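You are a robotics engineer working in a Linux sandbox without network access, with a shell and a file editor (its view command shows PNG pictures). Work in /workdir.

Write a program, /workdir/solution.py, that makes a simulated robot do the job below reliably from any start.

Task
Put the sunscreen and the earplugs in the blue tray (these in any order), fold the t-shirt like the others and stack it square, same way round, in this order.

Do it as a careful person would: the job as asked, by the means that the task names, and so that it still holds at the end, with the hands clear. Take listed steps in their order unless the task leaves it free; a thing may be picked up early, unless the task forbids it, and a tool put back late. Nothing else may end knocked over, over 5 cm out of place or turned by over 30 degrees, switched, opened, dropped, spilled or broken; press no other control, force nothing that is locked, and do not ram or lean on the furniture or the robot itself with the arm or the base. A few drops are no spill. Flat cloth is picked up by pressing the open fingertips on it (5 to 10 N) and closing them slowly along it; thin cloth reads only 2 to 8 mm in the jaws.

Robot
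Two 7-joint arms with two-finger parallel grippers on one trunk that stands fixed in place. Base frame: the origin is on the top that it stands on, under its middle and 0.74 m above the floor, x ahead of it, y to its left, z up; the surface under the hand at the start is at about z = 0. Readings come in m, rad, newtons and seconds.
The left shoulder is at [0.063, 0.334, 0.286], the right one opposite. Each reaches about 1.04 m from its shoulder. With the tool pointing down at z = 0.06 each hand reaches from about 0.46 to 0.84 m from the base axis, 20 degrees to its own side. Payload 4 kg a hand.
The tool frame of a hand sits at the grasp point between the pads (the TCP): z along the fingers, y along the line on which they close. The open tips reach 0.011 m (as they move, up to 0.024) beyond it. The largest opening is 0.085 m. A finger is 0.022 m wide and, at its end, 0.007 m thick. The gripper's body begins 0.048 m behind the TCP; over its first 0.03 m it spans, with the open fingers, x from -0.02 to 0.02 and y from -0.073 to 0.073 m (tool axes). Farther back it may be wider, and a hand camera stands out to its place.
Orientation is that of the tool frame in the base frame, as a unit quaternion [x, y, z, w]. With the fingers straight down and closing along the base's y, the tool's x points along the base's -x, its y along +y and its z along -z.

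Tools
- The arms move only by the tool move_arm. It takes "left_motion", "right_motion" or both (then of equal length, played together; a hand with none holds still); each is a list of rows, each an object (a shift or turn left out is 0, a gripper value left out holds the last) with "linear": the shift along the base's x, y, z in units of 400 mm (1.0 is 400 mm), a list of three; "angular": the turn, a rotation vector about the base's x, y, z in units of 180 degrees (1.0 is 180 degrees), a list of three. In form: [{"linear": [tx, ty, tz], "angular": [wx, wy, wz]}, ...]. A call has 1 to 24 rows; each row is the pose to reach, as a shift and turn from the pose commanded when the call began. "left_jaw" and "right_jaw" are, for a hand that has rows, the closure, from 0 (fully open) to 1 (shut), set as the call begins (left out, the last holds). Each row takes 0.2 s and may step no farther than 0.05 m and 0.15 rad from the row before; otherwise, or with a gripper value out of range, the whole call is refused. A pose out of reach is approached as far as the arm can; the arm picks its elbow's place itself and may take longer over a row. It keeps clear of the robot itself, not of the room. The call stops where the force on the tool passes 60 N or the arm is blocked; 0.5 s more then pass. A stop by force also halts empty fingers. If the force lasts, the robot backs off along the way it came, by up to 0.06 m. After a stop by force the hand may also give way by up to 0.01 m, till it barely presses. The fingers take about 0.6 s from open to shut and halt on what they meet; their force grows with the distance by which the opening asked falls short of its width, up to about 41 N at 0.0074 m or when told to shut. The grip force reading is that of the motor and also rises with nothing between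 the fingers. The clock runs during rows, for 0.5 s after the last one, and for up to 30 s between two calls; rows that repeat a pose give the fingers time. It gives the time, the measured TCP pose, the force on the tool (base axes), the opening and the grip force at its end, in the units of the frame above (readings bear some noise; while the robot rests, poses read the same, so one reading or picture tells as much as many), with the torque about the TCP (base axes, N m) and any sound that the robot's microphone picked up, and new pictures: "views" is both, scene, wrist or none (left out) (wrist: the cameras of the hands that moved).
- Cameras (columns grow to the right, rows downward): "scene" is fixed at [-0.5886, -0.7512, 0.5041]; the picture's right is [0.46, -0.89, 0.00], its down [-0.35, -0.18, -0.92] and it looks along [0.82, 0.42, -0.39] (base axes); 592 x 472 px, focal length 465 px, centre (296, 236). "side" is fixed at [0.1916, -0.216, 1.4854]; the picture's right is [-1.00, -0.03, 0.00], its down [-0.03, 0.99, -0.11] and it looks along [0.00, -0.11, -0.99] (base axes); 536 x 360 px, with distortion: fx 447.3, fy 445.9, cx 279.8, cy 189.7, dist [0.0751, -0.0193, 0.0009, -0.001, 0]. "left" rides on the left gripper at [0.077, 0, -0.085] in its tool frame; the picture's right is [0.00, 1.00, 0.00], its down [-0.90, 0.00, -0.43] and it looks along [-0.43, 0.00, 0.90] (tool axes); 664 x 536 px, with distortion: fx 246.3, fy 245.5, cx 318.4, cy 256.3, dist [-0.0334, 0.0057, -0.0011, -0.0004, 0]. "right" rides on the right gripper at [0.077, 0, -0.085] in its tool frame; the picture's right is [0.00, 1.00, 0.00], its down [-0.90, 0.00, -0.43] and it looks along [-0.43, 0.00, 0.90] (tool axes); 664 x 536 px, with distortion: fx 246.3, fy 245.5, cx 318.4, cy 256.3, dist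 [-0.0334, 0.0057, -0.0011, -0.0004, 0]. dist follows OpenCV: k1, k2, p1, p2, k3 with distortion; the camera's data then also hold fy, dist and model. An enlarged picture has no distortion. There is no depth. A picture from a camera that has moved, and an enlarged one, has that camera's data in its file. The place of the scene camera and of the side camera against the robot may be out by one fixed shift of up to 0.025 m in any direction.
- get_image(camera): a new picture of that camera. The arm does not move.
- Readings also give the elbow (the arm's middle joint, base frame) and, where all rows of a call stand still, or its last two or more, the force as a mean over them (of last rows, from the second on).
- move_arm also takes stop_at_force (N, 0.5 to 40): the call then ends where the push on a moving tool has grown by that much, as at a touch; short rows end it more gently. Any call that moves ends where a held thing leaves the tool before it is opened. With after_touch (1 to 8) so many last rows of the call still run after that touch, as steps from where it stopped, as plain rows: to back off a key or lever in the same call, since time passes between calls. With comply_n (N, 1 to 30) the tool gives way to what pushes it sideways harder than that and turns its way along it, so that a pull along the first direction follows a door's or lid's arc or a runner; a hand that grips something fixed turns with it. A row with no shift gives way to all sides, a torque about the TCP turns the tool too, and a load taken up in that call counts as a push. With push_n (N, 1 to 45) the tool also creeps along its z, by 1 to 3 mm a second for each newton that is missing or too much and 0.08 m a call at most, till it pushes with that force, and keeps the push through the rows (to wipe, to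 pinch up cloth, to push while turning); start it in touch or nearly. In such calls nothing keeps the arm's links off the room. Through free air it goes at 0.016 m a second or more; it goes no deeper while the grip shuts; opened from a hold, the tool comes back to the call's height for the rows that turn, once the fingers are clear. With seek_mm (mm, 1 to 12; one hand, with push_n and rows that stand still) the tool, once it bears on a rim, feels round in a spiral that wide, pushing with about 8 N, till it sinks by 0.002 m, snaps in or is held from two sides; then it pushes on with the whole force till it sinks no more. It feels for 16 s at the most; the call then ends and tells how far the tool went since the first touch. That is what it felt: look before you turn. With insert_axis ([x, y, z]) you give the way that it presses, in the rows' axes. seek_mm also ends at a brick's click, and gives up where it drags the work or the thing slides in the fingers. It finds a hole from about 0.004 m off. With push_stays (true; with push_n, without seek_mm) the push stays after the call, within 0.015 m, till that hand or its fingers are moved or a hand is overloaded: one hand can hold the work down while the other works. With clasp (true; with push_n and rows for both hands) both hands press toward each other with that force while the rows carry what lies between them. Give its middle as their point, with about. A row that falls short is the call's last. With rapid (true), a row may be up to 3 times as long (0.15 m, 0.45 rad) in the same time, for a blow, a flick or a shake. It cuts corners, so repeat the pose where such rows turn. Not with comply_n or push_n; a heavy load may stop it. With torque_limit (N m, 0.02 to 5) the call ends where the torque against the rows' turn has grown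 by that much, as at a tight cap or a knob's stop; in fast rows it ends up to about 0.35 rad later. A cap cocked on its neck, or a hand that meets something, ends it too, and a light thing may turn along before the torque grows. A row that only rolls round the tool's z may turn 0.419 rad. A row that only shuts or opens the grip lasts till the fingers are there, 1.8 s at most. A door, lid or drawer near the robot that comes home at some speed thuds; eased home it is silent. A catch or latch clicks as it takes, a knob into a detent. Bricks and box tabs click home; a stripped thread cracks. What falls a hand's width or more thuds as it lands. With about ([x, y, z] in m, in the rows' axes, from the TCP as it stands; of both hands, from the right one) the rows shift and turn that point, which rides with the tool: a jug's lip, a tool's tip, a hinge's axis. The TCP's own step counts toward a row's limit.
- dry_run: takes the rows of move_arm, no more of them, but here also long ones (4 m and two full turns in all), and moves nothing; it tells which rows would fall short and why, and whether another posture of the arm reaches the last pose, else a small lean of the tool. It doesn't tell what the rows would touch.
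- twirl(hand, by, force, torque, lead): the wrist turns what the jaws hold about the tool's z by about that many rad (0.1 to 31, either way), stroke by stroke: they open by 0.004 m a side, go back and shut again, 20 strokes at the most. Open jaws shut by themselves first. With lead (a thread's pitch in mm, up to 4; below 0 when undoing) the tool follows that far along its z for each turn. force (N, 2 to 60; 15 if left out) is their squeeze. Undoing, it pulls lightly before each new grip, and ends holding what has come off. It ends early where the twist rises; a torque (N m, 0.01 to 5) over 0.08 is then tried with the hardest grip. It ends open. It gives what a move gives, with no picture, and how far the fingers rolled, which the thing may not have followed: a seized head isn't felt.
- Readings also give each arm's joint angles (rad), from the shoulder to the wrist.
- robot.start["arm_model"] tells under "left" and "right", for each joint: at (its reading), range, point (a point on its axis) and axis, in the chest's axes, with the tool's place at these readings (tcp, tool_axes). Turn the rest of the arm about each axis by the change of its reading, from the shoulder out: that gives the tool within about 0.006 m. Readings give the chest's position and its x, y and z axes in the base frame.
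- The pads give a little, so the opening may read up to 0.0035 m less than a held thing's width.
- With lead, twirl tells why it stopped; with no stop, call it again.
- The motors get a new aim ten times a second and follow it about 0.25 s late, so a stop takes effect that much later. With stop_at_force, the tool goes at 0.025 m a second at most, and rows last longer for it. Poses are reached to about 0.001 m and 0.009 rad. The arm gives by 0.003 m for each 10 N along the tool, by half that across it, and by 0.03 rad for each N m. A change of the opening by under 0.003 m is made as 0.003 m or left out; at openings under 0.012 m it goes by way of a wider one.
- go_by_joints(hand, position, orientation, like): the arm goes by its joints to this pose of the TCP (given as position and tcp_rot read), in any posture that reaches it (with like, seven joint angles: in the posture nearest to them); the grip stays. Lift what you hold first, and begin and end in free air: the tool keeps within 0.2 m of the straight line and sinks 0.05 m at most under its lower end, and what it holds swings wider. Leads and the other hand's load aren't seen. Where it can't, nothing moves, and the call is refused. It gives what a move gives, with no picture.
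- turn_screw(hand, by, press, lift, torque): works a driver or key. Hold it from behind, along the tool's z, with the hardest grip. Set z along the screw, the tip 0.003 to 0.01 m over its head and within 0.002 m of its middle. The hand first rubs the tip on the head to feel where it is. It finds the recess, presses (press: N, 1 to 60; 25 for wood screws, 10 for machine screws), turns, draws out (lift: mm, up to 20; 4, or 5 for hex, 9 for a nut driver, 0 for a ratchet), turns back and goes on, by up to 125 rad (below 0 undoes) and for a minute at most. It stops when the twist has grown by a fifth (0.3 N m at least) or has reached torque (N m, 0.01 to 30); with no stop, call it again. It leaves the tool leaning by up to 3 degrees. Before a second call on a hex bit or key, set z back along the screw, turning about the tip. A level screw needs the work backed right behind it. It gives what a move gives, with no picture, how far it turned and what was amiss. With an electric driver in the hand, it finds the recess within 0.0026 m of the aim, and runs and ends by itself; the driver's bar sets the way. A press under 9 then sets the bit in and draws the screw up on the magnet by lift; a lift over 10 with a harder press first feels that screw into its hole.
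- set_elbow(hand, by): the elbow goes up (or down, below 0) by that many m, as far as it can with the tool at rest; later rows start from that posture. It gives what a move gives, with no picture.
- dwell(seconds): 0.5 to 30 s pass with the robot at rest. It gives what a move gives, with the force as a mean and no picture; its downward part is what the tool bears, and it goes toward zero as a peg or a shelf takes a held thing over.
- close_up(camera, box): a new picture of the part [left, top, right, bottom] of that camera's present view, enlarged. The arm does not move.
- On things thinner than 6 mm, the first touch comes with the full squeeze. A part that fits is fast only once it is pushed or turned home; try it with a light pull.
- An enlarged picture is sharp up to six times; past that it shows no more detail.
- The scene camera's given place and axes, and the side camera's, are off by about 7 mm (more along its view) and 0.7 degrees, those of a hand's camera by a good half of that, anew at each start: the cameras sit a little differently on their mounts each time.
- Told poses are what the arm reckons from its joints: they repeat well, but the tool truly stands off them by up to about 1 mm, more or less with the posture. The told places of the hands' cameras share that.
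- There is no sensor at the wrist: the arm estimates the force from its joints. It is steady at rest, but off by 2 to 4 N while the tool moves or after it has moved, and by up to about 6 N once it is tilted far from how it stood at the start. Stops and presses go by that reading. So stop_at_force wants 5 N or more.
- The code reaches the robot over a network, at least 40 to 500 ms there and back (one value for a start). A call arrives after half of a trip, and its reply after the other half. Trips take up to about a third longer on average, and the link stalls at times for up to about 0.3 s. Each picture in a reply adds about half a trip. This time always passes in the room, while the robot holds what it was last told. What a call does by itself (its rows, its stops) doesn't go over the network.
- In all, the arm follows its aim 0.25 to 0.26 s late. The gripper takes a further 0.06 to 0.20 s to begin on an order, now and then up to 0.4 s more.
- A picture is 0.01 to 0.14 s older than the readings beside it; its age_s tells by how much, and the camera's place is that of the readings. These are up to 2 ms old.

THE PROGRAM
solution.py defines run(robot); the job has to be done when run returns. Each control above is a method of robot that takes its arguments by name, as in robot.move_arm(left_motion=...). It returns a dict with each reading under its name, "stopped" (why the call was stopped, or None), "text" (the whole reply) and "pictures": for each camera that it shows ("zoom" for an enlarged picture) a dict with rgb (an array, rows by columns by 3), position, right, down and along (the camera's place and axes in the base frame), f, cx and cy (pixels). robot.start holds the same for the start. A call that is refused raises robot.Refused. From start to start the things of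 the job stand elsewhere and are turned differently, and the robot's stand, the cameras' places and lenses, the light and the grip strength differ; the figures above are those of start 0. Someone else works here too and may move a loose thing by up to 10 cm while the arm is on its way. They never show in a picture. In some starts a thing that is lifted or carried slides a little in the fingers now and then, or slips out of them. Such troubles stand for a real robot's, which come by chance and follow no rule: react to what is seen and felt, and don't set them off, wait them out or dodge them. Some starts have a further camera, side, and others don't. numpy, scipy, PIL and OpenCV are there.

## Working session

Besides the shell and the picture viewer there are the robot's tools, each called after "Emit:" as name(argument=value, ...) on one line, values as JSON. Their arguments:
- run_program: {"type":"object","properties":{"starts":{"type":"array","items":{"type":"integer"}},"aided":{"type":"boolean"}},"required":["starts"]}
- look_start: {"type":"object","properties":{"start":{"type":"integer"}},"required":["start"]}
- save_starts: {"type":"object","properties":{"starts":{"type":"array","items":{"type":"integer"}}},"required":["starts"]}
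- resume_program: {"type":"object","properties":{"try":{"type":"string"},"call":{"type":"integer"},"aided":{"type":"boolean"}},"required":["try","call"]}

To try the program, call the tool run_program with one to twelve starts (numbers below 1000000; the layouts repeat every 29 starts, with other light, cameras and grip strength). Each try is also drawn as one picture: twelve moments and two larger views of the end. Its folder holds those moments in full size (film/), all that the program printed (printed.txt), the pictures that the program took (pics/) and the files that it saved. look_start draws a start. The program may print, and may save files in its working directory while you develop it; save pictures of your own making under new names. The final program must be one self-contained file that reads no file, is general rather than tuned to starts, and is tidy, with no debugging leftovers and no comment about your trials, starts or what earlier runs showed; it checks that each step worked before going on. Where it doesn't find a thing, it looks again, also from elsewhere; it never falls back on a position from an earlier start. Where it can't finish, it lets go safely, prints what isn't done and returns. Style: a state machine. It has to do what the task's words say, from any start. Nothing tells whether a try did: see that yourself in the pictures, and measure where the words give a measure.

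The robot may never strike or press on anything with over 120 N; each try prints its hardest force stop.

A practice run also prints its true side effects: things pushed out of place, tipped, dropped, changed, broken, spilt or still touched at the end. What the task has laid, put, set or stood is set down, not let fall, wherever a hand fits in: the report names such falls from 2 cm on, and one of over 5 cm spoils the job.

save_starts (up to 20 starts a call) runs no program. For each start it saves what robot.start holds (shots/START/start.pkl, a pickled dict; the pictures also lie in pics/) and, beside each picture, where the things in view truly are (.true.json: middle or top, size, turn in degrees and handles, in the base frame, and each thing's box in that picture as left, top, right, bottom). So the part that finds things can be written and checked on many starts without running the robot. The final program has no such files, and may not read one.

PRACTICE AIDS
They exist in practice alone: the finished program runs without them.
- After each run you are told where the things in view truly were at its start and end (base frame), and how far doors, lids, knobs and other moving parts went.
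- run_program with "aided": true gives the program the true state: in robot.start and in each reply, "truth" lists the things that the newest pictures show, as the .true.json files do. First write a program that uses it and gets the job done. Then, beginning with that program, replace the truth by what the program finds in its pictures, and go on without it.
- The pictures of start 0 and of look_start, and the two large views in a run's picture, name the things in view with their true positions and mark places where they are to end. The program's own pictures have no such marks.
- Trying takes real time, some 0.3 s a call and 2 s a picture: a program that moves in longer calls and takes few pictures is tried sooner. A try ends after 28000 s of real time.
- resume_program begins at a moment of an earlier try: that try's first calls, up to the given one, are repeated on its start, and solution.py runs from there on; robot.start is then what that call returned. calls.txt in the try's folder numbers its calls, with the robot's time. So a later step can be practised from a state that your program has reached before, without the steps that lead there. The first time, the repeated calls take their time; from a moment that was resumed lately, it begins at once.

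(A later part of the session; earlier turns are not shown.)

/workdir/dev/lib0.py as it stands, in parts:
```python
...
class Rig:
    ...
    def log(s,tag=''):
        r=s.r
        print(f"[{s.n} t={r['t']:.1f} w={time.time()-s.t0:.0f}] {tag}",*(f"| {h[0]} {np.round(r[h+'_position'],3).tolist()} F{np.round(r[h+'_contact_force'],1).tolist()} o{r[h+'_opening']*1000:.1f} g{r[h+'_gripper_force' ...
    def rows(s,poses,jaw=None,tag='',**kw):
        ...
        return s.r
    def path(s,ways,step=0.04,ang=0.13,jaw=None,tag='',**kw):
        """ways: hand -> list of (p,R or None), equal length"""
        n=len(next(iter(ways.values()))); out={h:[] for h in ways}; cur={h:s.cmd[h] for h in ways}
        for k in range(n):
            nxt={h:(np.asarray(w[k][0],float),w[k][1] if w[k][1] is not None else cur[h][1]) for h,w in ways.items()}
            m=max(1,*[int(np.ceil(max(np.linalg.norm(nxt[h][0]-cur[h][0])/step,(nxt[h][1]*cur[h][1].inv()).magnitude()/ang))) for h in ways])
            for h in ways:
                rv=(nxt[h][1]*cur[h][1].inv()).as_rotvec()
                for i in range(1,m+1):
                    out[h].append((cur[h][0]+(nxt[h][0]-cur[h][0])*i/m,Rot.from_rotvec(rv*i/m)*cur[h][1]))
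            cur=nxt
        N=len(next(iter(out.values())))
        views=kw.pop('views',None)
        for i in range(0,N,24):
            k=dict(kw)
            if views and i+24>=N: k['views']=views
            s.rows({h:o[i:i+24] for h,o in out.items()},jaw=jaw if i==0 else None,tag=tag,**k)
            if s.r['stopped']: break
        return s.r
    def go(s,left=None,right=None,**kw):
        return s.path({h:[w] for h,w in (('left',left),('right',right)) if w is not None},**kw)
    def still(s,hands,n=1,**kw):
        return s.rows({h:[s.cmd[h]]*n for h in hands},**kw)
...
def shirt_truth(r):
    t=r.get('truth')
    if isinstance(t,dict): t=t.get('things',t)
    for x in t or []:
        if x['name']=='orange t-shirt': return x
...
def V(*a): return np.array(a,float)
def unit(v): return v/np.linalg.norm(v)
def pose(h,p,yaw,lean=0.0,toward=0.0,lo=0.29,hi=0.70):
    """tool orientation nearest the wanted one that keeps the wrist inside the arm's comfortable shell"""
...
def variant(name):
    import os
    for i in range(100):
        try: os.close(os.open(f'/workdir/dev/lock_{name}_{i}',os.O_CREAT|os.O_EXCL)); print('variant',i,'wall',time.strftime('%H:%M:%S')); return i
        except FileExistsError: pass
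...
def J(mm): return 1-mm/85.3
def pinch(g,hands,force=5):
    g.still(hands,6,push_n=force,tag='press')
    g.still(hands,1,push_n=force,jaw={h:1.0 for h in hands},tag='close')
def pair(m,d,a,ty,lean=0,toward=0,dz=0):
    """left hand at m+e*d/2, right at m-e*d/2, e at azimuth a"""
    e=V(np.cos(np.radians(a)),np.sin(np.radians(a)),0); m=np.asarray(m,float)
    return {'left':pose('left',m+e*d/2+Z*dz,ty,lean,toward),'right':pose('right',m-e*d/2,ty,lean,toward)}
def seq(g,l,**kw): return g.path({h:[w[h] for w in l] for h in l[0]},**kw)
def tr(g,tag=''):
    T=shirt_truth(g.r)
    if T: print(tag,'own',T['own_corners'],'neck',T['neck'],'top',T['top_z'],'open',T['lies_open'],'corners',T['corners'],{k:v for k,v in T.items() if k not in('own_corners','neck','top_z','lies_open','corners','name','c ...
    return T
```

View /workdir/dev/o.png

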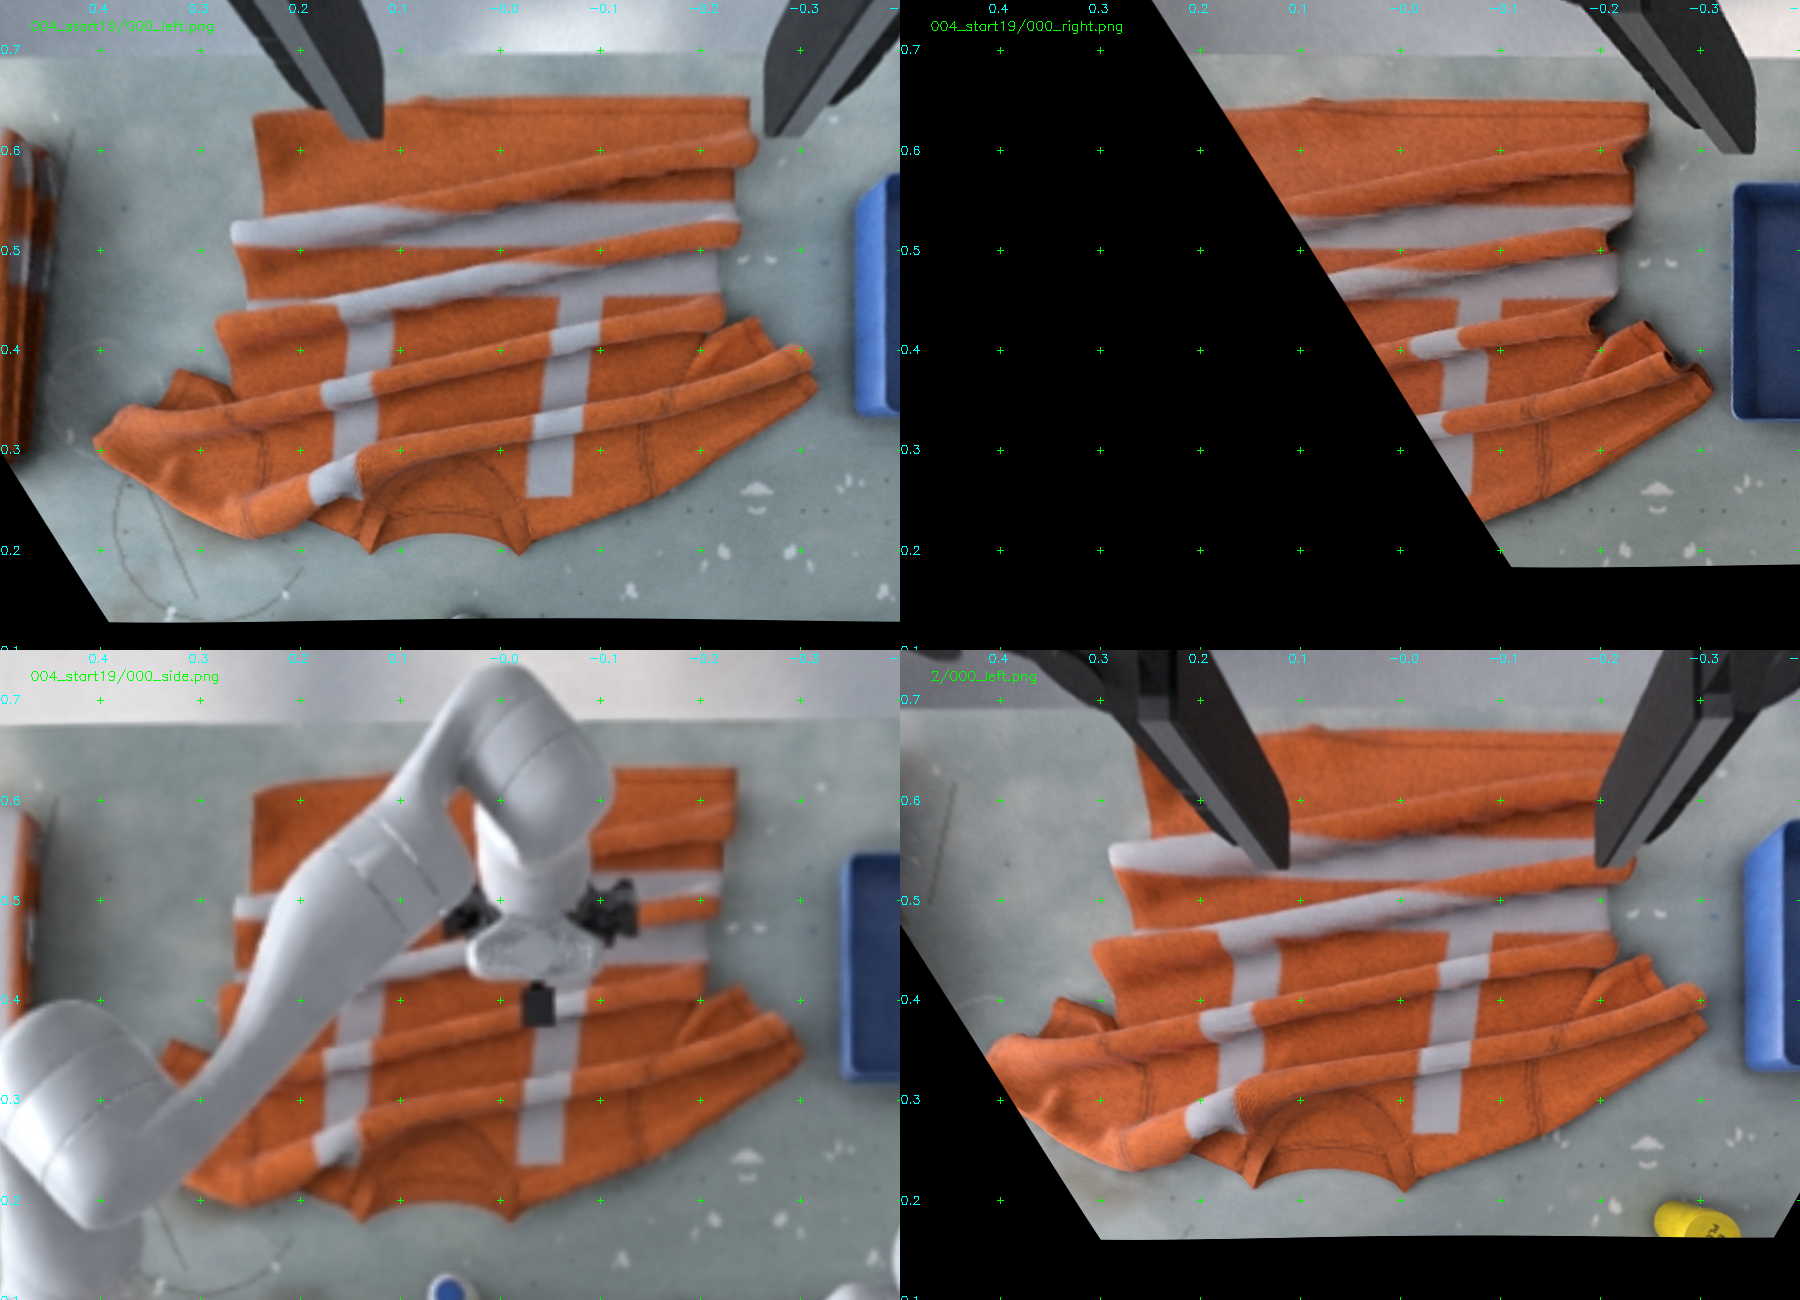

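```bash
cd /workdir; python3 - <<'E'
s=open('dev/lib0.py').read()
a=s.index("    def path(s,ways"); b=s.index("    def go(s,")
new='''    def cut(s,ways,step,ang):
        n=len(next(iter(ways.values()))); out={h:[] for h in ways}; cur={h:s.cmd[h] for h in ways}
        for k in range(n):
            nxt={h:(np.asarray(w[k][0],float),w[k][1] if w[k][1] is not None else cur[h][1]) for h,w in ways.items()}
            m=max(1,*[int(np.ceil(max(np.linalg.norm(nxt[h][0]-cur[h][0])/step,(nxt[h][1]*cur[h][1].inv()).magnitude()/ang))) for h in ways])
            for h in ways:
                rv=(nxt[h][1]*cur[h][1].inv()).as_rotvec()
                for i in range(1,m+1):
                    out[h].append((cur[h][0]+(nxt[h][0]-cur[h][0])*i/m,Rot.from_rotvec(rv*i/m)*cur[h][1]))
            cur=nxt
        return out
    def path(s,ways,step=0.04,ang=0.13,jaw=None,tag='',**kw):
        """ways: hand -> list of (p,R or None), equal length"""
        views=kw.pop('views',None); s.short=False
        while True:
            out=s.cut(ways,step*1.001,ang*1.001); N=len(next(iter(out.values())))
            n=N if N<=24 else min(24,(N+1)//2)
            k=dict(kw)
            if views and n==N: k['views']=views
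            s.rows({h:o[:n] for h,o in out.items()},jaw=jaw,tag=tag,**k); jaw=None
            if 'out of reach' in s.r['text']: s.short=True
            if s.r['stopped'] or n==N or s.short: break
            ways={h:o[n:] for h,o in out.items()}
        return s.r
    def dry(s,ways):
        a={}
        for h,ps in ways.items():
            p0,R0=s.cmd[h]
            a[h+'_motion']=[{'linear':((np.asarray(p)-p0)/0.4).tolist(),'angular':((R*R0.inv()).as_rotvec()/np.pi).tolist()} for p,R in ps]
        return s.robot.dry_run(**a)
'''
s=s[:a]+new+s[b:]
s+='''
def vee(m,d,a,ty,v=0.0,own=0.0,lean=0.0,toward=0.0):
    """left hand at m+e*d/2, right at m-e*d/2; wrists spread by v along e and by own along y (deg)"""
    e=V(np.cos(np.radians(a)),np.sin(np.radians(a)),0); m=np.asarray(m,float); out={}
    for h,sg,t in (('left',1,ty if np.isscalar(ty) else ty[0]),('right',-1,ty if np.isscalar(ty) else ty[1])):
        l=-sg*(e*v+V(0,own,0))+lean*V(np.cos(np.radians(toward)),np.sin(np.radians(toward)),0)
        out[h]=pose(h,m+sg*e*d/2,t,np.linalg.norm(l),np.degrees(np.arctan2(l[1],l[0])))
    return out
def ways(l): return {h:[w[h] for w in l] for h in l[0]}
'''
open('dev/lib0.py','w').write(s)
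E
cat > solution.py <<'E'
import sys; sys.path.insert(0,'/workdir/dev')
from lib0 import *
def run(robot):
    g=Rig(robot)
    g.go(left=pose('left',V(0.45,0.25,0.3),90),right=pose('right',V(0.45,-0.25,0.3),90),step=0.048,ang=0.148)
    g.go(left=pose('left',V(0.45,0.25,0.3),180),right=pose('right',V(0.45,-0.25,0.3),180),step=0.048,ang=0.148,jaw={h:J(50) for h in H})
    first=True
    def t(tag,l):
        nonlocal first
        t0=time.time(); r=g.dry(ways(l))
        if first: print({k:v for k,v in r.items() if k!='pictures'},file=g.f); first=False
        print(tag,round(time.time()-t0,1),r['text'][:330].replace('\n',' / '),file=g.f,flush=True)
    for y in (0.15,0.05,-0.16,-0.28):
      for ty in (180,90):
        for d,v,own in ((0.26,0,0),(0.26,10,0),(0.26,0,20),(0.2,0,0),(0.2,10,0),(0.2,20,0),(0.2,0,20),(0.16,15,0),(0.16,25,0)):
            t(f'y{y} ty{ty} d{d} v{v} own{own}',[vee(V(0.48,y,0.25),0.4,135,(180+ty)/2,v,own),vee(V(0.48,y,0.2),0.32,180,ty,v,own),vee(V(0.48,y,0.1),d,180,ty,v,own),vee(V(0.48,y,0.03),d,180,ty,v,own),vee(V(0.48,y,0.42),d,180,ty,v,own)])
    for ty in (180,90):
        for d,v in ((0.26,0),(0.2,0),(0.2,10),(0.16,10),(0.16,20),(0.12,20)):
            t(f'alongy ty{ty} d{d} v{v}',[vee(V(0.48,0,0.25),0.4,90,ty,v),vee(V(0.48,0,0.1),d,90,ty,v),vee(V(0.3,0,0.03),d,90,ty,v),vee(V(0.6,0,0.42),d,90,ty,v)])
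E
```

```text
(no output)
```

Emit:
run_program(starts=[19])

```text
start 19: the program ran to its end; ended at 37 s after 86 calls; force stops 0; side effects: none; picture: runs/008_start19/film.png
truly, at the start (base frame, m): sunscreen middle [0.114, 0.041, 0.056], turned 114.0 degrees; blue tray top [0.44, -0.43, 0.004], turned 90.0 degrees; earplugs middle [-0.006, -0.23, 0.023], turned -112.0 degrees; orange t-shirt middle [0.413, 0.034, 0.011], its own corners (two of the hem, then the upper outer ends) [[0.65, -0.242, 0.002], [0.612, 0.234, 0.001], [0.286, 0.397, 0.009], [0.34, -0.291, 0.001]], the middle of its top edge [0.215, 0.062, 0.002], 65% lying open; blue tray middle [0.44, -0.43, 0.02], turned 90.0 degrees
truly, at the end (base frame, m): sunscreen middle [0.114, 0.041, 0.056], turned 114.0 degrees; blue tray top [0.44, -0.43, 0.004], turned 90.0 degrees; earplugs middle [-0.006, -0.23, 0.023], turned -112.0 degrees; orange t-shirt middle [0.413, 0.034, 0.011], its own corners (two of the hem, then the upper outer ends) [[0.65, -0.242, 0.002], [0.612, 0.234, 0.001], [0.286, 0.397, 0.009], [0.34, -0.291, 0.001]], the middle of its top edge [0.215, 0.062, 0.002], 65% lying open; blue tray middle [0.44, -0.43, 0.02], turned 90.0 degrees; folded orange t-shirt middle [0.434, 0.6, 0.029], turned 87.0 degrees
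```

```bash
cd /workdir; cut -c1-260 runs/008_start19/log.txt; grep -v '^ *$' runs/008_start19/log.txt | sed -n 3p | cut -c1-1500
```

```text
[1 t=3.2 w=3]  | l [0.45, 0.249, 0.3] F[-1.0, -0.7, 0.8] o85.1 g0 | r [0.449, -0.25, 0.3] F[-0.2, 1.0, -0.3] o85.1 g0 
[2 t=6.3 w=7]  | l [0.45, 0.25, 0.3] F[-0.8, -0.4, -0.5] o50.5 g0 | r [0.45, -0.25, 0.3] F[-1.0, 1.2, -0.3] o50.2 g0 
{'stopped': None, 'text': 'every row is in reach', 'every row is in reach': ''}
y0.15 ty180 d0.26 v0 own0 1.8 every row is in reach
y0.15 ty180 d0.26 v10 own0 0.8 every row is in reach
y0.15 ty180 d0.26 v0 own20 0.8 every row is in reach
y0.15 ty180 d0.2 v0 own0 0.8 every row is in reach
y0.15 ty180 d0.2 v10 own0 0.8 every row is in reach
y0.15 ty180 d0.2 v20 own0 0.8 every row is in reach
y0.15 ty180 d0.2 v0 own20 0.8 every row is in reach
y0.15 ty180 d0.16 v15 own0 0.9 every row is in reach
y0.15 ty180 d0.16 v25 own0 0.6 every row is in reach
y0.15 ty90 d0.26 v0 own0 0.7 every row is in reach
y0.15 ty90 d0.26 v10 own0 0.5 every row is in reach
y0.15 ty90 d0.26 v0 own20 0.7 every row is in reach
y0.15 ty90 d0.2 v0 own0 0.9 every row is in reach
y0.15 ty90 d0.2 v10 own0 0.8 every row is in reach
y0.15 ty90 d0.2 v20 own0 1.3 every row is in reach
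y0.15 ty90 d0.2 v0 own20 0.7 every row is in reach
y0.15 ty90 d0.16 v15 own0 0.8 every row is in reach
y0.15 ty90 d0.16 v25 own0 0.8 every row is in reach
y0.05 ty180 d0.26 v0 own0 0.7 every row is in reach
y0.05 ty180 d0.26 v10 own0 0.5 every row is in reach
y0.05 ty180 d0.26 v0 own20 0.5 every row is in reach
y0.05 ty180 d0.2 v0 own0 0.6 every row is in reach
y0.05 ty180 d0.2 v10 own0 0.5 every row is in reach
y0.05 ty180 d0.2 v20 own0 0.6 every row is in reach
y0.05 ty180 d0.2 v0 own20 0.5 every row is in reach
y0.05 ty180 d0.16 v15 own0 0.6 every row is in reach
y0.05 ty180 d0.16 v25 own0 0.5 every row is in reach
y0.05 ty90 d0.26 v0 own0 0.5 every row is in reach
y0.05 ty90 d0.26 v10 own0 1.1 every row is in reach
y0.05 ty90 d0.26 v0 own20 0.5 every row is in reach
y0.05 ty90 d0.2 v0 own0 0.5 every row is in reach
y0.05 ty90 d0.2 v10 own0 0.5 every row is in reach
y0.05 ty90 d0.2 v20 own0 0.5 every row is in reach
y0.05 ty90 d0.2 v0 own20 0.7 every row is in reach
y0.05 ty90 d0.16 v15 own0 0.9 every row is in reach
y0.05 ty90 d0.16 v25 own0 1.0 every row is in reach
y-0.16 ty180 d0.26 v0 own0 2.2 left hand would fall short: row 5 (row 5: the arm would meet the other arm; short by 0.155 m and 0.035 rad; another posture of the arm reaches the last pose)
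y-0.16 ty180 d0.26 v10 own0 2.3 left hand would fall short: row 5 (row 5: the arm would meet the other arm; short by 0.151 m and 0.0 rad; another posture of the arm reaches the last pose)
y-0.16 ty180 d0.26 v0 own20 0.7 every row is in reach
y-0.16 ty180 d0.2 v0 own0 2.4 left hand would fall short: row 5 (row 5: the arm would meet the other arm; short by 0.152 m and 0.052 rad; another posture of the arm reaches the last pose)
y-0.16 ty180 d0.2 v10 own0 2.0 left hand would fall short: row 5 (row 5: the arm would meet the other arm; short by 0.163 m and 0.017 rad; another posture of the arm reaches the last pose)
y-0.16 ty180 d0.2 v20 own0 1.9 left hand would fall short: row 5 (row 5: the arm would meet the other arm; short by 0.012 m and 0.0 rad; another posture of the arm reaches the last pose)
y-0.16 ty180 d0.2 v0 own20 1.3 every row is in reach
y-0.16 ty180 d0.16 v15 own0 2.0 left hand would fall short: row 5 (row 5: the arm would meet the other arm; short by 0.152 m and 0.0 rad; another posture of the arm reaches the last pose)
y-0.16 ty180 d0.16 v25 own0 0.6 every row is in reach
y-0.16 ty90 d0.26 v0 own0 2.8 left hand would fall short: row 2, 5 (row 2: the arm would meet the other arm; short by 0.018 m and 0.087 rad; another posture of the arm reaches the last pose)
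y-0.16 ty90 d0.26 v10 own0 1.5 left hand would fall short: row 5 (row 5: the arm would meet the other arm; short by 0.215 m and 0.0 rad; another posture of the arm reaches the last pose)
y-0.16 ty90 d0.26 v0 own20 0.5 every row is in reach
y-0.16 ty90 d0.2 v0 own0 3.7 left hand would fall short: row 2, 5 (row 2: the arm would meet the other arm; short by 0.018 m and 0.087 rad; another posture of the arm reaches the last pose)
y-0.16 ty90 d0.2 v10 own0 1.9 left hand would fall short: row 5 (row 5: the arm would meet the other arm; short by 0.221 m and 0.017 rad; another posture of the arm reaches the last pose)
y-0.16 ty90 d0.2 v20 own0 2.2 left hand would fall short: row 5 (row 5: the arm would meet the other arm; short by 0.18 m and 0.0 rad; another posture of the arm reaches the last pose)
y-0.16 ty90 d0.2 v0 own20 0.8 every row is in reach
y-0.16 ty90 d0.16 v15 own0 2.8 left hand would fall short: row 5 (row 5: the arm would meet the other arm; short by 0.221 m and 0.0 rad; another posture of the arm reaches the last pose)
y-0.16 ty90 d0.16 v25 own0 2.6 left hand would fall short: row 5 (row 5: the arm would meet the other arm; short by 0.18 m and 0.0 rad; another posture of the arm reaches the last pose)
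y-0.28 ty180 d0.26 v0 own0 2.0 left hand would fall short: row 2, 5 (row 2: the arm would meet the other arm; short by 0.011 m and 0.0 rad; no clear posture reaches the last pose from here; it does with the tool turned by [0.0, -0.244, 0.087] rad about the bas
y-0.28 ty180 d0.26 v10 own0 2.0 left hand would fall short: row 2, 5 (row 2: the arm would meet the other arm; short by 0.022 m and 0.017 rad; no clear posture reaches the last pose from here; it does with the tool turned by [-0.192, -0.175, 0.0] rad about the
y-0.28 ty180 d0.26 v0 own20 0.6 every row is in reach
y-0.28 ty180 d0.2 v0 own0 2.8 left hand would fall short: row 2 (row 2: the arm would meet the other arm; short by 0.011 m and 0.0 rad; no clear posture reaches the last pose from here; it does with the tool turned by [-0.017, -0.489, 0.192] rad about the base
y-0.28 ty180 d0.2 v10 own0 2.1 left hand would fall short: row 2, 5 (row 2: the arm would meet the other arm; short by 0.022 m and 0.017 rad; no clear posture reaches the last pose from here; it does with the tool turned by [-0.017, -0.244, 0.07] rad about the
y-0.28 ty180 d0.2 v20 own0 2.3 left hand would fall short: row 2, 5 (row 2: the arm would meet the other arm; short by 0.027 m and 0.052 rad; no clear posture reaches the last pose from here; it does with the tool turned by [-0.175, -0.175, -0.052] rad about t
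y-0.28 ty180 d0.2 v0 own20 0.5 every row is in reach
y-0.28 ty180 d0.16 v15 own0 2.7 left hand would fall short: row 2, 5 (row 2: the arm would meet the other arm; short by 0.027 m and 0.035 rad; no clear posture reaches the last pose from here; it does with the tool turned by [-0.052, -0.506, 0.14] rad about th
y-0.28 ty180 d0.16 v25 own0 2.6 left hand would fall short: row 2, 5 (row 2: the arm would meet the other arm; short by 0.027 m and 0.052 rad; no clear posture reaches the last pose from here; it does with the tool turned by [-0.052, -0.506, 0.087] rad about t
y-0.28 ty90 d0.26 v0 own0 2.1 left hand would fall short: row 5 (row 5: the arm would meet the other arm; short by 0.201 m and 0.209 rad; no clear posture reaches the last pose from here; it does with the tool turned by [0.0, -0.244, 0.087] rad about the base 
y-0.28 ty90 d0.26 v10 own0 1.6 left hand would fall short: row 2 (row 2: the arm would meet the other arm; short by 0.036 m and 0.192 rad; no clear posture reaches the last pose from here; it does with the tool turned by [-0.192, -0.175, 0.0] rad about the bas
y-0.28 ty90 d0.26 v0 own20 1.7 left hand would fall short: row 5 (row 5: the arm would meet the other arm; short by 0.015 m and 0.0 rad; no clear posture reaches the last pose from here; it does with the tool turned by [-0.192, -0.175, 0.07] rad about the base
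y-0.28 ty90 d0.2 v0 own0 2.5 left hand would fall short: row 5 (row 5: the arm would meet the other arm; short by 0.189 m and 0.227 rad; no clear posture reaches the last pose from here; it does with the tool turned by [-0.017, -0.489, 0.192] rad about the bas
y-0.28 ty90 d0.2 v10 own0 3.9 left hand would fall short: row 2, 5 (row 2: the arm would meet the other arm; short by 0.036 m and 0.192 rad; no clear posture reaches the last pose from here; it does with the tool turned by [-0.017, -0.244, 0.07] rad about the 
y-0.28 ty90 d0.2 v20 own0 3.6 left hand would fall short: row 2 (row 2: the arm would meet the other arm; short by 0.018 m and 0.105 rad; no clear posture reaches the last pose from here; it does with the tool turned by [-0.175, -0.175, -0.052] rad about the b
y-0.28 ty90 d0.2 v0 own20 0.8 every row is in reach
y-0.28 ty90 d0.16 v15 own0 3.8 left hand would fall short: row 2, 5 (row 2: the arm would meet the other arm; short by 0.025 m and 0.14 rad; no clear posture reaches the last pose from here; it does with the tool turned by [-0.052, -0.506, 0.14] rad about the 
y-0.28 ty90 d0.16 v25 own0 3.8 left hand would fall short: row 2 (row 2: the arm would meet the other arm; short by 0.035 m and 0.227 rad; no clear posture reaches the last pose from here; it does with the tool turned by [-0.052, -0.506, 0.087] rad about the b
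alongy ty180 d0.26 v0 0.7 every row is in reach
alongy ty180 d0.2 v0 0.7 every row is in reach
alongy ty180 d0.2 v10 0.6 every row is in reach
alongy ty180 d0.16 v10 1.0 every row is in reach
alongy ty180 d0.16 v20 0.9 every row is in reach
alongy ty180 d0.12 v20 0.8 every row is in reach
alongy ty90 d0.26 v0 0.8 every row is in reach
alongy ty90 d0.2 v0 0.9 every row is in reach
alongy ty90 d0.2 v10 1.0 every row is in reach
alongy ty90 d0.16 v10 1.0 every row is in reach
alongy ty90 d0.16 v20 1.1 every row is in reach
alongy ty90 d0.12 v20 1.1 every row is in reach
{'stopped': None, 'text': 'every row is in reach', 'every row is in reach': ''}
```

```bash
cd /workdir; cat >> dev/lib0.py <<'E'
def strip(g,robot,c=0.06):
    T=shirt_truth(robot.start)
    hr,hl=[np.array(q)*[1,1,0] for q in T['own_corners'][:2]]; neck=np.array(T['neck'])*[1,1,0]
    u=unit(hl-hr); v=V(u[1],-u[0],0); yaw=np.degrees(np.arctan2(v[1],v[0]))
    Hp=hr+u*0.097-v*0.017; Sp=neck-u*0.143+v*0.024
    ops={'left':J(52),'right':J(40)}
    g.go(left=pose('left',Hp+Z*0.09,yaw),right=pose('right',Sp+Z*0.09,yaw),jaw=ops,tag='above',step=0.048)
    g.go(left=pose('left',Hp+Z*0.03,yaw),right=pose('right',Sp+Z*0.03,yaw),tag='near')
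    pinch(g,H,5)
    m0=(Hp+Sp)/2; d0=np.linalg.norm(Hp-Sp); a0=np.degrees(np.arctan2(*(Hp-Sp)[1::-1]))
    d=0.636
    seq(g,[pair(m0+Z*0.12,d0+0.03,a0,yaw),pair(V(m0[0]+0.05,c-0.05,0.35),d0+0.08,a0+25,a0+25),pair(V(0.52,c,0.52),0.56,55,55,15),pair(V(0.55,c,0.54),0.62,90,90,25)],step=0.048,tag='lift')
    seq(g,[pair(V(0.55,c,0.53),d,90,90,25)]*2+[pair(V(0.55,c,0.51),d,90,90,25),pair(V(0.43,c,0.40),d,90,90,10),pair(V(0.305,c,0.315),d,90,90)],step=0.03,tag='lay')
    seq(g,[pair(V(0.39,c,0.25),d,90,90),pair(V(0.51,c,0.13),d,90,90),pair(V(0.605,c,0.033),d,90,90)],step=0.025,tag='lay')
    g.still(H,1,jaw={'left':J(52),'right':J(52)},tag='open')
    seq(g,[pair(V(0.605,c,0.1),d,90,90),{'left':pose('left',V(0.5,c+0.2,0.42),180),'right':pose('right',V(0.5,c-0.25,0.42),180)}],step=0.048,ang=0.148,views='wrist')
    return tr(g,'strip')
E
cat > solution.py <<'E'
import sys; sys.path.insert(0,'/workdir/dev')
from lib0 import *
def look(g,tag,c=0.06):
    seq(g,[{'left':pose('left',V(0.46,c+0.08,0.40),180),'right':pose('right',V(0.46,c-0.33,0.40),180)}],step=0.048,ang=0.148,views='both',tag=tag)
    return tr(g,tag)
def release(g,op=55):
    g.still(H,1,jaw={h:J(op) for h in H},tag='open')
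    g.path({h:[(g.cmd[h][0]+Z*0.1,None)] for h in H},step=0.04)
def run(robot):
    k=variant('e5')
    g=Rig(robot)
    T=strip(g,robot); c=0.06
    xn,xf=0.345,0.618; xm=(xn+xf)/2
    ny=T['neck'][1]
    kind,w,op,F,zz,pv=[('a',.18,50,5,0,'A'),('a',.18,62,10,0,'B'),('a',.20,70,8,0,'C'),
        ('b',.245,50,8,0,'B'),('b',.19,50,8,0,'C'),('b',.19,62,10,0,'A'),
        ('r',.245,50,8,.57,'B'),('r',.245,50,8,.46,'C'),('r',.22,55,8,.52,'A'),
        ('l',.245,50,8,.29,'B'),('l',.22,55,8,.30,'C'),('l',.245,50,8,.27,'D')][k]
    print(kind,w,op,F,zz,pv,file=g.f)
    y=ny+(0.352 if kind in 'al' else 0.047 if w>0.24 else 0.055)
    v=0 if w>0.24 else 8
    own=0 if kind in 'al' else 18
    X=lambda y,z,own=18,x=xm: vee(V(x,y,z),w,180,180,v,own)
    seq(g,[vee(V(xm,y,0.25),0.36,140,180,v,own),X(y,0.1,own),X(y,0.04,own)],step=0.048,ang=0.148,jaw={h:J(op) for h in H},tag='above')
    pinch(g,H,F)
    if kind=='a':
        seq(g,[X(y,0.15,8),X(y,0.42,10)],step=0.04,tag='lift',views='scene'); tr(g)
        seq(g,[vee(V(0.4,c,0.43),w,157,157,v,10),vee(V(0.33,c,0.43),w,135,135,v,10),vee(V(0.28,c,0.43),w,112,112,v,5),vee(V(0.24,c,0.42),w,90,90,v)],step=0.03,ang=0.1,tag='turn')
        seq(g,[vee(V(0.24,c,0.385),w,90,90,v),vee(V(0.43,c,0.2),w,90,90,v),vee(V(0.56,c,0.08),w,90,90,v),vee(V(0.62,c,0.04),w,90,90,v)],step=0.03,tag='lay')
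        a=90
    elif kind=='b':
        seq(g,[X(y+0.08,0.15),X(0,0.4),vee(V(0.42,c,0.62),w,157,157,v,15,20),vee(V(0.36,c,0.68),w,125,125,v,8,25),vee(V(0.29,c,0.68),w,90,90,v,0,25)],step=0.045,tag='lift',views='scene'); tr(g)
        seq(g,[vee(V(0.29,c,0.65),w,90,90,v,0,25),vee(V(0.63,c,0.35),w,90,90,v,0,15)],step=0.035,tag='lay',views='scene'); tr(g)
        seq(g,[vee(V(0.56,c,0.29),w,90,90,v,0,5),vee(V(0.38,c,0.12),w,90,90,v),vee(V(0.305,c,0.04),w,90,90,v)],step=0.03,tag='lay')
        a=90
    elif kind=='r':
        seq(g,[X(y+0.02,0.15),X(y+0.03,0.35),X(y+0.02-(0.57-zz)*0.8,zz)],step=0.045,tag='lift',views='scene'); T=tr(g)
        yh=(T['own_corners'][0][1]+T['own_corners'][1][1])/2
        seq(g,[X(yh,zz),X(yh+np.sqrt(0.63**2-zz**2),zz)],step=0.045,tag='roll',views='scene'); tr(g)
        seq(g,[X(yh+0.33,0.34),X(yh+0.26,0.28),X(yh+0.08,0.12),X(yh-0.005,0.04)],step=0.03,tag='lay')
        a=180
    else:
        seq(g,[X(y-0.04,0.15,8),X(y-0.2,zz,15)],step=0.04,tag='lift',views='scene'); tr(g)
        seq(g,[X(0.1,zz,12),X(0.24,0.13,8),X(0.30,0.04,8)],step=0.035,tag='lay')
        a=180
    release(g)
    T=look(g,'package')
    nk=np.array(T['neck'])*[1,1,0]; f=V(1,0,0) if a==90 else V(0,1,0)
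    m=nk+f*0.06
    if a==90: m[1]=c
    else: m[0]=xm
    W=0.275
    op,F,vv,d,across={'A':(60,10,0,W-0.026,0),'B':(70,8,10,W-0.04,1),'C':(70,8,28,W-0.03,1),'D':(70,8,0,W-0.04,1)}[pv]
    ty=(180 if across else 90) if a==90 else (90 if across else 180)
    own=0 if a==90 else 15
    P=lambda z,s=0: vee(m+Z*z+f*s,d,a,ty,vv,own)
    seq(g,[vee(m+Z*0.25,0.38,(a+90)/2,(ty+180)/2,vv,own),P(0.12),P(0.05)],step=0.048,ang=0.148,jaw={h:J(op) for h in H},tag='above')
    g.still(H,9,push_n=F,tag='press',views='wrist')
    g.still(H,1,push_n=F,jaw={h:1.0 for h in H},tag='close',views='wrist')
    seq(g,[P(0.12,0.02),P(0.38,0.12)],step=0.04,tag='lift',views='both'); tr(g,'hang')
    seq(g,[P(0.38,0.3),P(0.33,0.3),P(0.15,0.12),P(0.045,0.0)],step=0.035,tag='lay')
    release(g,70)
    look(g,'end')
E
```

```text
(no output)
```

Emit:
run_program(starts=[19,48,77,106,135,164,193,222,251,280,309,338], aided=true)

```text
start 19: the program ran to its end; ended at 94 s after 25 calls; force stops 0; side effects: none; picture: runs/009_start19/film.png
truly, at the start (base frame, m): sunscreen middle [0.114, 0.041, 0.056], turned 114.0 degrees; blue tray top [0.44, -0.43, 0.004], turned 90.0 degrees; earplugs middle [-0.006, -0.23, 0.023], turned -112.0 degrees; orange t-shirt middle [0.413, 0.034, 0.011], its own corners (two of the hem, then the upper outer ends) [[0.65, -0.242, 0.002], [0.612, 0.234, 0.001], [0.286, 0.397, 0.009], [0.34, -0.291, 0.001]], the middle of its top edge [0.215, 0.062, 0.002], 65% lying open; blue tray middle [0.44, -0.43, 0.02], turned 90.0 degrees
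truly, at the end (base frame, m): sunscreen middle [0.114, 0.041, 0.056], turned 114.0 degrees; blue tray top [0.44, -0.43, 0.004], turned 90.0 degrees; earplugs middle [-0.006, -0.23, 0.023], turned -112.0 degrees; orange t-shirt middle [0.478, 0.168, 0.016], its own corners (two of the hem, then the upper outer ends) [[0.52, 0.086, 0.002], [0.442, 0.071, 0.002], [0.41, 0.179, 0.011], [0.648, 0.143, 0.001]], the middle of its top edge [0.473, -0.027, 0.002], 32% lying open; blue tray middle [0.44, -0.43, 0.02], turned 90.0 degrees
variant 9 wall 00:21:38

start 48: the program ran to its end; ended at 88 s after 26 calls; force stops 0; side effects: none; picture: runs/009_start48/film.png
truly, at the start (base frame, m): sunscreen middle [0.114, 0.041, 0.056], turned 114.0 degrees; blue tray top [0.44, -0.43, 0.004], turned 90.0 degrees; earplugs middle [-0.006, -0.23, 0.023], turned -112.0 degrees; orange t-shirt middle [0.413, 0.034, 0.011], its own corners (two of the hem, then the upper outer ends) [[0.65, -0.242, 0.002], [0.612, 0.234, 0.001], [0.286, 0.397, 0.009], [0.34, -0.291, 0.001]], the middle of its top edge [0.215, 0.062, 0.002], 65% lying open; blue tray middle [0.44, -0.43, 0.02], turned 90.0 degrees
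truly, at the end (base frame, m): sunscreen middle [0.114, 0.041, 0.056], turned 114.0 degrees; blue tray top [0.44, -0.43, 0.004], turned 90.0 degrees; earplugs middle [-0.006, -0.23, 0.023], turned -112.0 degrees; orange t-shirt middle [0.514, 0.085, 0.019], its own corners (two of the hem, then the upper outer ends) [[0.573, 0.216, 0.002], [0.373, 0.156, 0.005], [0.47, 0.121, 0.001], [0.547, -0.077, 0.001]], the middle of its top edge [0.294, 0.079, 0.002], 30% lying open; blue tray middle [0.44, -0.43, 0.02], turned 90.0 degrees
variant 2 wall 00:21:07

start 77: the program ran to its end; ended at 91 s after 27 calls; force stops 0; side effects: none; picture: runs/009_start77/film.png
truly, at the start (base frame, m): sunscreen middle [0.114, 0.041, 0.056], turned 114.0 degrees; blue tray top [0.44, -0.43, 0.004], turned 90.0 degrees; earplugs middle [-0.006, -0.23, 0.023], turned -112.0 degrees; orange t-shirt middle [0.413, 0.034, 0.011], its own corners (two of the hem, then the upper outer ends) [[0.65, -0.242, 0.002], [0.612, 0.234, 0.001], [0.286, 0.397, 0.009], [0.34, -0.291, 0.001]], the middle of its top edge [0.215, 0.062, 0.002], 65% lying open; blue tray middle [0.44, -0.43, 0.02], turned 90.0 degrees
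truly, at the end (base frame, m): sunscreen middle [0.114, 0.041, 0.056], turned 114.0 degrees; blue tray top [0.44, -0.43, 0.004], turned 90.0 degrees; earplugs middle [-0.006, -0.23, 0.023], turned -112.0 degrees; orange t-shirt middle [0.608, -0.048, 0.024], its own corners (two of the hem, then the upper outer ends) [[0.587, -0.194, 0.006], [0.521, 0.023, 0.005], [0.641, -0.079, 0.005], [0.636, -0.109, 0.006]], the middle of its top edge [0.603, -0.017, 0.015], 20% lying open; blue tray middle [0.44, -0.43, 0.02], turned 90.0 degrees
variant 5 wall 00:21:08

start 106: the program ran to its end; ended at 87 s after 26 calls; force stops 0; side effects: none; picture: runs/009_start106/film.png
truly, at the start (base frame, m): sunscreen middle [0.114, 0.041, 0.056], turned 114.0 degrees; blue tray top [0.44, -0.43, 0.004], turned 90.0 degrees; earplugs middle [-0.006, -0.23, 0.023], turned -112.0 degrees; orange t-shirt middle [0.413, 0.034, 0.011], its own corners (two of the hem, then the upper outer ends) [[0.65, -0.242, 0.002], [0.612, 0.234, 0.001], [0.286, 0.397, 0.009], [0.34, -0.291, 0.001]], the middle of its top edge [0.215, 0.062, 0.002], 65% lying open; blue tray middle [0.44, -0.43, 0.02], turned 90.0 degrees
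truly, at the end (base frame, m): sunscreen middle [0.114, 0.041, 0.056], turned 114.0 degrees; blue tray top [0.44, -0.43, 0.004], turned 90.0 degrees; earplugs middle [-0.006, -0.23, 0.023], turned -112.0 degrees; orange t-shirt middle [0.49, 0.064, 0.015], its own corners (two of the hem, then the upper outer ends) [[0.392, -0.038, 0.001], [0.368, 0.151, 0.005], [0.421, 0.07, 0.006], [0.422, 0.03, 0.007]], the middle of its top edge [0.296, 0.069, 0.002], 31% lying open; blue tray middle [0.44, -0.43, 0.02], turned 90.0 degrees
variant 1 wall 00:21:07

start 135: the program ran to its end; ended at 90 s after 27 calls; force stops 0; side effects: site tee on the floor; picture: runs/009_start135/film.png
truly, at the start (base frame, m): sunscreen middle [0.114, 0.041, 0.056], turned 114.0 degrees; blue tray top [0.44, -0.43, 0.004], turned 90.0 degrees; earplugs middle [-0.006, -0.23, 0.023], turned -112.0 degrees; orange t-shirt middle [0.413, 0.034, 0.011], its own corners (two of the hem, then the upper outer ends) [[0.65, -0.242, 0.002], [0.612, 0.234, 0.001], [0.286, 0.397, 0.009], [0.34, -0.291, 0.001]], the middle of its top edge [0.215, 0.062, 0.002], 65% lying open; blue tray middle [0.44, -0.43, 0.02], turned 90.0 degrees; padlock middle [0.08, -0.17, 0.008], turned -93.0 degrees
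truly, at the end (base frame, m): sunscreen middle [0.114, 0.041, 0.056], turned 114.0 degrees; blue tray top [0.44, -0.43, 0.004], turned 90.0 degrees; earplugs middle [-0.006, -0.23, 0.023], turned -112.0 degrees; orange t-shirt middle [0.808, -0.09, -0.716], its own corners (two of the hem, then the upper outer ends) [[0.652, -0.175, -0.738], [0.716, 0.039, -0.739], [0.666, -0.085, -0.73], [0.924, -0.22, -0.729]], the middle of its top edge [0.92, -0.206, -0.718], 23% lying open; blue tray middle [0.44, -0.43, 0.02], turned 90.0 degrees
variant 4 wall 00:21:08

start 164: the program ran to its end; ended at 86 s after 25 calls; force stops 0; side effects: none; picture: runs/009_start164/film.png
truly, at the start (base frame, m): sunscreen middle [0.114, 0.041, 0.056], turned 114.0 degrees; blue tray top [0.44, -0.43, 0.004], turned 90.0 degrees; earplugs middle [-0.006, -0.23, 0.023], turned -112.0 degrees; orange t-shirt middle [0.413, 0.034, 0.011], its own corners (two of the hem, then the upper outer ends) [[0.65, -0.242, 0.002], [0.612, 0.234, 0.001], [0.286, 0.397, 0.009], [0.34, -0.291, 0.001]], the middle of its top edge [0.215, 0.062, 0.002], 65% lying open; blue tray middle [0.44, -0.43, 0.02], turned 90.0 degrees
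truly, at the end (base frame, m): sunscreen middle [0.114, 0.041, 0.056], turned 114.0 degrees; blue tray top [0.44, -0.43, 0.004], turned 90.0 degrees; earplugs middle [-0.006, -0.23, 0.023], turned -112.0 degrees; orange t-shirt middle [0.503, 0.191, 0.015], its own corners (two of the hem, then the upper outer ends) [[0.601, 0.073, 0.004], [0.45, 0.081, 0.005], [0.402, 0.172, 0.014], [0.625, 0.253, 0.009]], the middle of its top edge [0.474, -0.019, 0.002], 33% lying open; blue tray middle [0.44, -0.43, 0.02], turned 90.0 degrees
variant 10 wall 00:21:41

start 193: the program ran to its end; ended at 94 s after 27 calls; force stops 0; side effects: none; picture: runs/009_start193/film.png
truly, at the start (base frame, m): sunscreen middle [0.114, 0.041, 0.056], turned 114.0 degrees; blue tray top [0.44, -0.43, 0.004], turned 90.0 degrees; earplugs middle [-0.006, -0.23, 0.023], turned -112.0 degrees; orange t-shirt middle [0.413, 0.034, 0.011], its own corners (two of the hem, then the upper outer ends) [[0.65, -0.242, 0.002], [0.612, 0.234, 0.001], [0.286, 0.397, 0.009], [0.34, -0.291, 0.001]], the middle of its top edge [0.215, 0.062, 0.002], 65% lying open; blue tray middle [0.44, -0.43, 0.02], turned 90.0 degrees
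truly, at the end (base frame, m): sunscreen middle [0.114, 0.041, 0.056], turned 114.0 degrees; blue tray top [0.44, -0.43, 0.004], turned 90.0 degrees; earplugs middle [-0.006, -0.23, 0.023], turned -112.0 degrees; orange t-shirt middle [0.484, 0.114, 0.016], its own corners (two of the hem, then the upper outer ends) [[0.608, 0.077, 0.007], [0.379, 0.045, 0.001], [0.398, 0.109, 0.013], [0.58, 0.133, 0.016]], the middle of its top edge [0.472, -0.101, 0.002], 37% lying open; blue tray middle [0.44, -0.43, 0.02], turned 90.0 degrees
variant 6 wall 00:21:36

start 222: the program ran to its end; ended at 83 s after 25 calls; force stops 0; side effects: none; picture: runs/009_start222/film.png
truly, at the start (base frame, m): sunscreen middle [0.114, 0.041, 0.056], turned 114.0 degrees; blue tray top [0.44, -0.43, 0.004], turned 90.0 degrees; earplugs middle [-0.006, -0.23, 0.023], turned -112.0 degrees; orange t-shirt middle [0.413, 0.034, 0.011], its own corners (two of the hem, then the upper outer ends) [[0.65, -0.242, 0.002], [0.612, 0.234, 0.001], [0.286, 0.397, 0.009], [0.34, -0.291, 0.001]], the middle of its top edge [0.215, 0.062, 0.002], 65% lying open; blue tray middle [0.44, -0.43, 0.02], turned 90.0 degrees
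truly, at the end (base frame, m): sunscreen middle [0.114, 0.041, 0.056], turned 114.0 degrees; blue tray top [0.44, -0.43, 0.004], turned 90.0 degrees; earplugs middle [-0.006, -0.23, 0.023], turned -112.0 degrees; orange t-shirt middle [0.475, 0.18, 0.018], its own corners (two of the hem, then the upper outer ends) [[0.537, 0.12, 0.001], [0.43, 0.089, 0.001], [0.371, 0.179, 0.019], [0.683, 0.25, 0.001]], the middle of its top edge [0.461, 0.02, 0.002], 30% lying open; blue tray middle [0.44, -0.43, 0.02], turned 90.0 degrees
variant 11 wall 00:21:43

start 251: the program ran to its end; ended at 88 s after 28 calls; force stops 0; side effects: site tee on the floor; picture: runs/009_start251/film.png
truly, at the start (base frame, m): sunscreen middle [0.114, 0.041, 0.056], turned 114.0 degrees; blue tray top [0.44, -0.43, 0.004], turned 90.0 degrees; earplugs middle [-0.006, -0.23, 0.023], turned -112.0 degrees; orange t-shirt middle [0.413, 0.034, 0.011], its own corners (two of the hem, then the upper outer ends) [[0.65, -0.242, 0.002], [0.612, 0.234, 0.001], [0.286, 0.397, 0.009], [0.34, -0.291, 0.001]], the middle of its top edge [0.215, 0.062, 0.002], 65% lying open; blue tray middle [0.44, -0.43, 0.02], turned 90.0 degrees
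truly, at the end (base frame, m): sunscreen middle [0.114, 0.041, 0.056], turned 114.0 degrees; blue tray top [0.44, -0.43, 0.004], turned 90.0 degrees; earplugs middle [-0.006, -0.23, 0.023], turned -112.0 degrees; orange t-shirt middle [0.814, -0.073, -0.714], its own corners (two of the hem, then the upper outer ends) [[0.667, -0.172, -0.738], [0.691, -0.003, -0.739], [0.685, -0.105, -0.678], [0.914, -0.092, -0.718]], the middle of its top edge [0.974, -0.114, -0.718], 22% lying open; blue tray middle [0.44, -0.43, 0.02], turned 90.0 degrees
variant 3 wall 00:21:07

start 280: the program ran to its end; ended at 85 s after 26 calls; force stops 0; side effects: none; picture: runs/009_start280/film.png
truly, at the start (base frame, m): sunscreen middle [0.114, 0.041, 0.056], turned 114.0 degrees; blue tray top [0.44, -0.43, 0.004], turned 90.0 degrees; earplugs middle [-0.006, -0.23, 0.023], turned -112.0 degrees; orange t-shirt middle [0.413, 0.034, 0.011], its own corners (two of the hem, then the upper outer ends) [[0.65, -0.242, 0.002], [0.612, 0.234, 0.001], [0.286, 0.397, 0.009], [0.34, -0.291, 0.001]], the middle of its top edge [0.215, 0.062, 0.002], 65% lying open; blue tray middle [0.44, -0.43, 0.02], turned 90.0 degrees
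truly, at the end (base frame, m): sunscreen middle [0.114, 0.041, 0.056], turned 114.0 degrees; blue tray top [0.44, -0.43, 0.004], turned 90.0 degrees; earplugs middle [-0.006, -0.23, 0.023], turned -112.0 degrees; orange t-shirt middle [0.47, 0.049, 0.014], its own corners (two of the hem, then the upper outer ends) [[0.348, -0.045, 0.01], [0.353, 0.151, 0.004], [0.408, 0.056, 0.005], [0.418, 0.005, 0.005]], the middle of its top edge [0.315, 0.053, 0.002], 30% lying open; blue tray middle [0.44, -0.43, 0.02], turned 90.0 degrees
variant 0 wall 00:21:07

start 309: the program ran to its end; ended at 89 s after 26 calls; force stops 0; side effects: none; picture: runs/009_start309/film.png
truly, at the start (base frame, m): sunscreen middle [0.114, 0.041, 0.056], turned 114.0 degrees; blue tray top [0.44, -0.43, 0.004], turned 90.0 degrees; earplugs middle [-0.006, -0.23, 0.023], turned -112.0 degrees; orange t-shirt middle [0.413, 0.034, 0.011], its own corners (two of the hem, then the upper outer ends) [[0.65, -0.242, 0.002], [0.612, 0.234, 0.001], [0.286, 0.397, 0.009], [0.34, -0.291, 0.001]], the middle of its top edge [0.215, 0.062, 0.002], 65% lying open; blue tray middle [0.44, -0.43, 0.02], turned 90.0 degrees; padlock middle [0.08, -0.17, 0.008], turned -93.0 degrees
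truly, at the end (base frame, m): sunscreen middle [0.114, 0.041, 0.056], turned 114.0 degrees; blue tray top [0.44, -0.43, 0.004], turned 90.0 degrees; earplugs middle [-0.006, -0.23, 0.023], turned -112.0 degrees; orange t-shirt middle [0.605, 0.264, 0.017], its own corners (two of the hem, then the upper outer ends) [[0.656, 0.416, -0.124], [0.599, 0.428, 0.001], [0.622, 0.357, 0.001], [0.644, 0.174, 0.006]], the middle of its top edge [0.594, 0.189, 0.006], 22% lying open; blue tray middle [0.44, -0.43, 0.02], turned 90.0 degrees
variant 8 wall 00:21:38

start 338: the program ran to its end; ended at 87 s after 26 calls; force stops 0; side effects: none; picture: runs/009_start338/film.png
truly, at the start (base frame, m): sunscreen middle [0.114, 0.041, 0.056], turned 114.0 degrees; blue tray top [0.44, -0.43, 0.004], turned 90.0 degrees; earplugs middle [-0.006, -0.23, 0.023], turned -112.0 degrees; orange t-shirt middle [0.413, 0.034, 0.011], its own corners (two of the hem, then the upper outer ends) [[0.65, -0.242, 0.002], [0.612, 0.234, 0.001], [0.286, 0.397, 0.009], [0.34, -0.291, 0.001]], the middle of its top edge [0.215, 0.062, 0.002], 65% lying open; blue tray middle [0.44, -0.43, 0.02], turned 90.0 degrees; padlock middle [0.08, -0.17, 0.008], turned -93.0 degrees
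truly, at the end (base frame, m): sunscreen middle [0.114, 0.041, 0.056], turned 114.0 degrees; blue tray top [0.44, -0.43, 0.004], turned 90.0 degrees; earplugs middle [-0.006, -0.23, 0.023], turned -112.0 degrees; orange t-shirt middle [0.5, 0.172, 0.018], its own corners (two of the hem, then the upper outer ends) [[0.607, 0.256, 0.002], [0.538, 0.137, 0.002], [0.347, 0.149, 0.001], [0.617, 0.169, 0.007]], the middle of its top edge [0.454, 0.015, 0.002], 32% lying open; blue tray middle [0.44, -0.43, 0.02], turned 90.0 degrees
variant 7 wall 00:21:37
```

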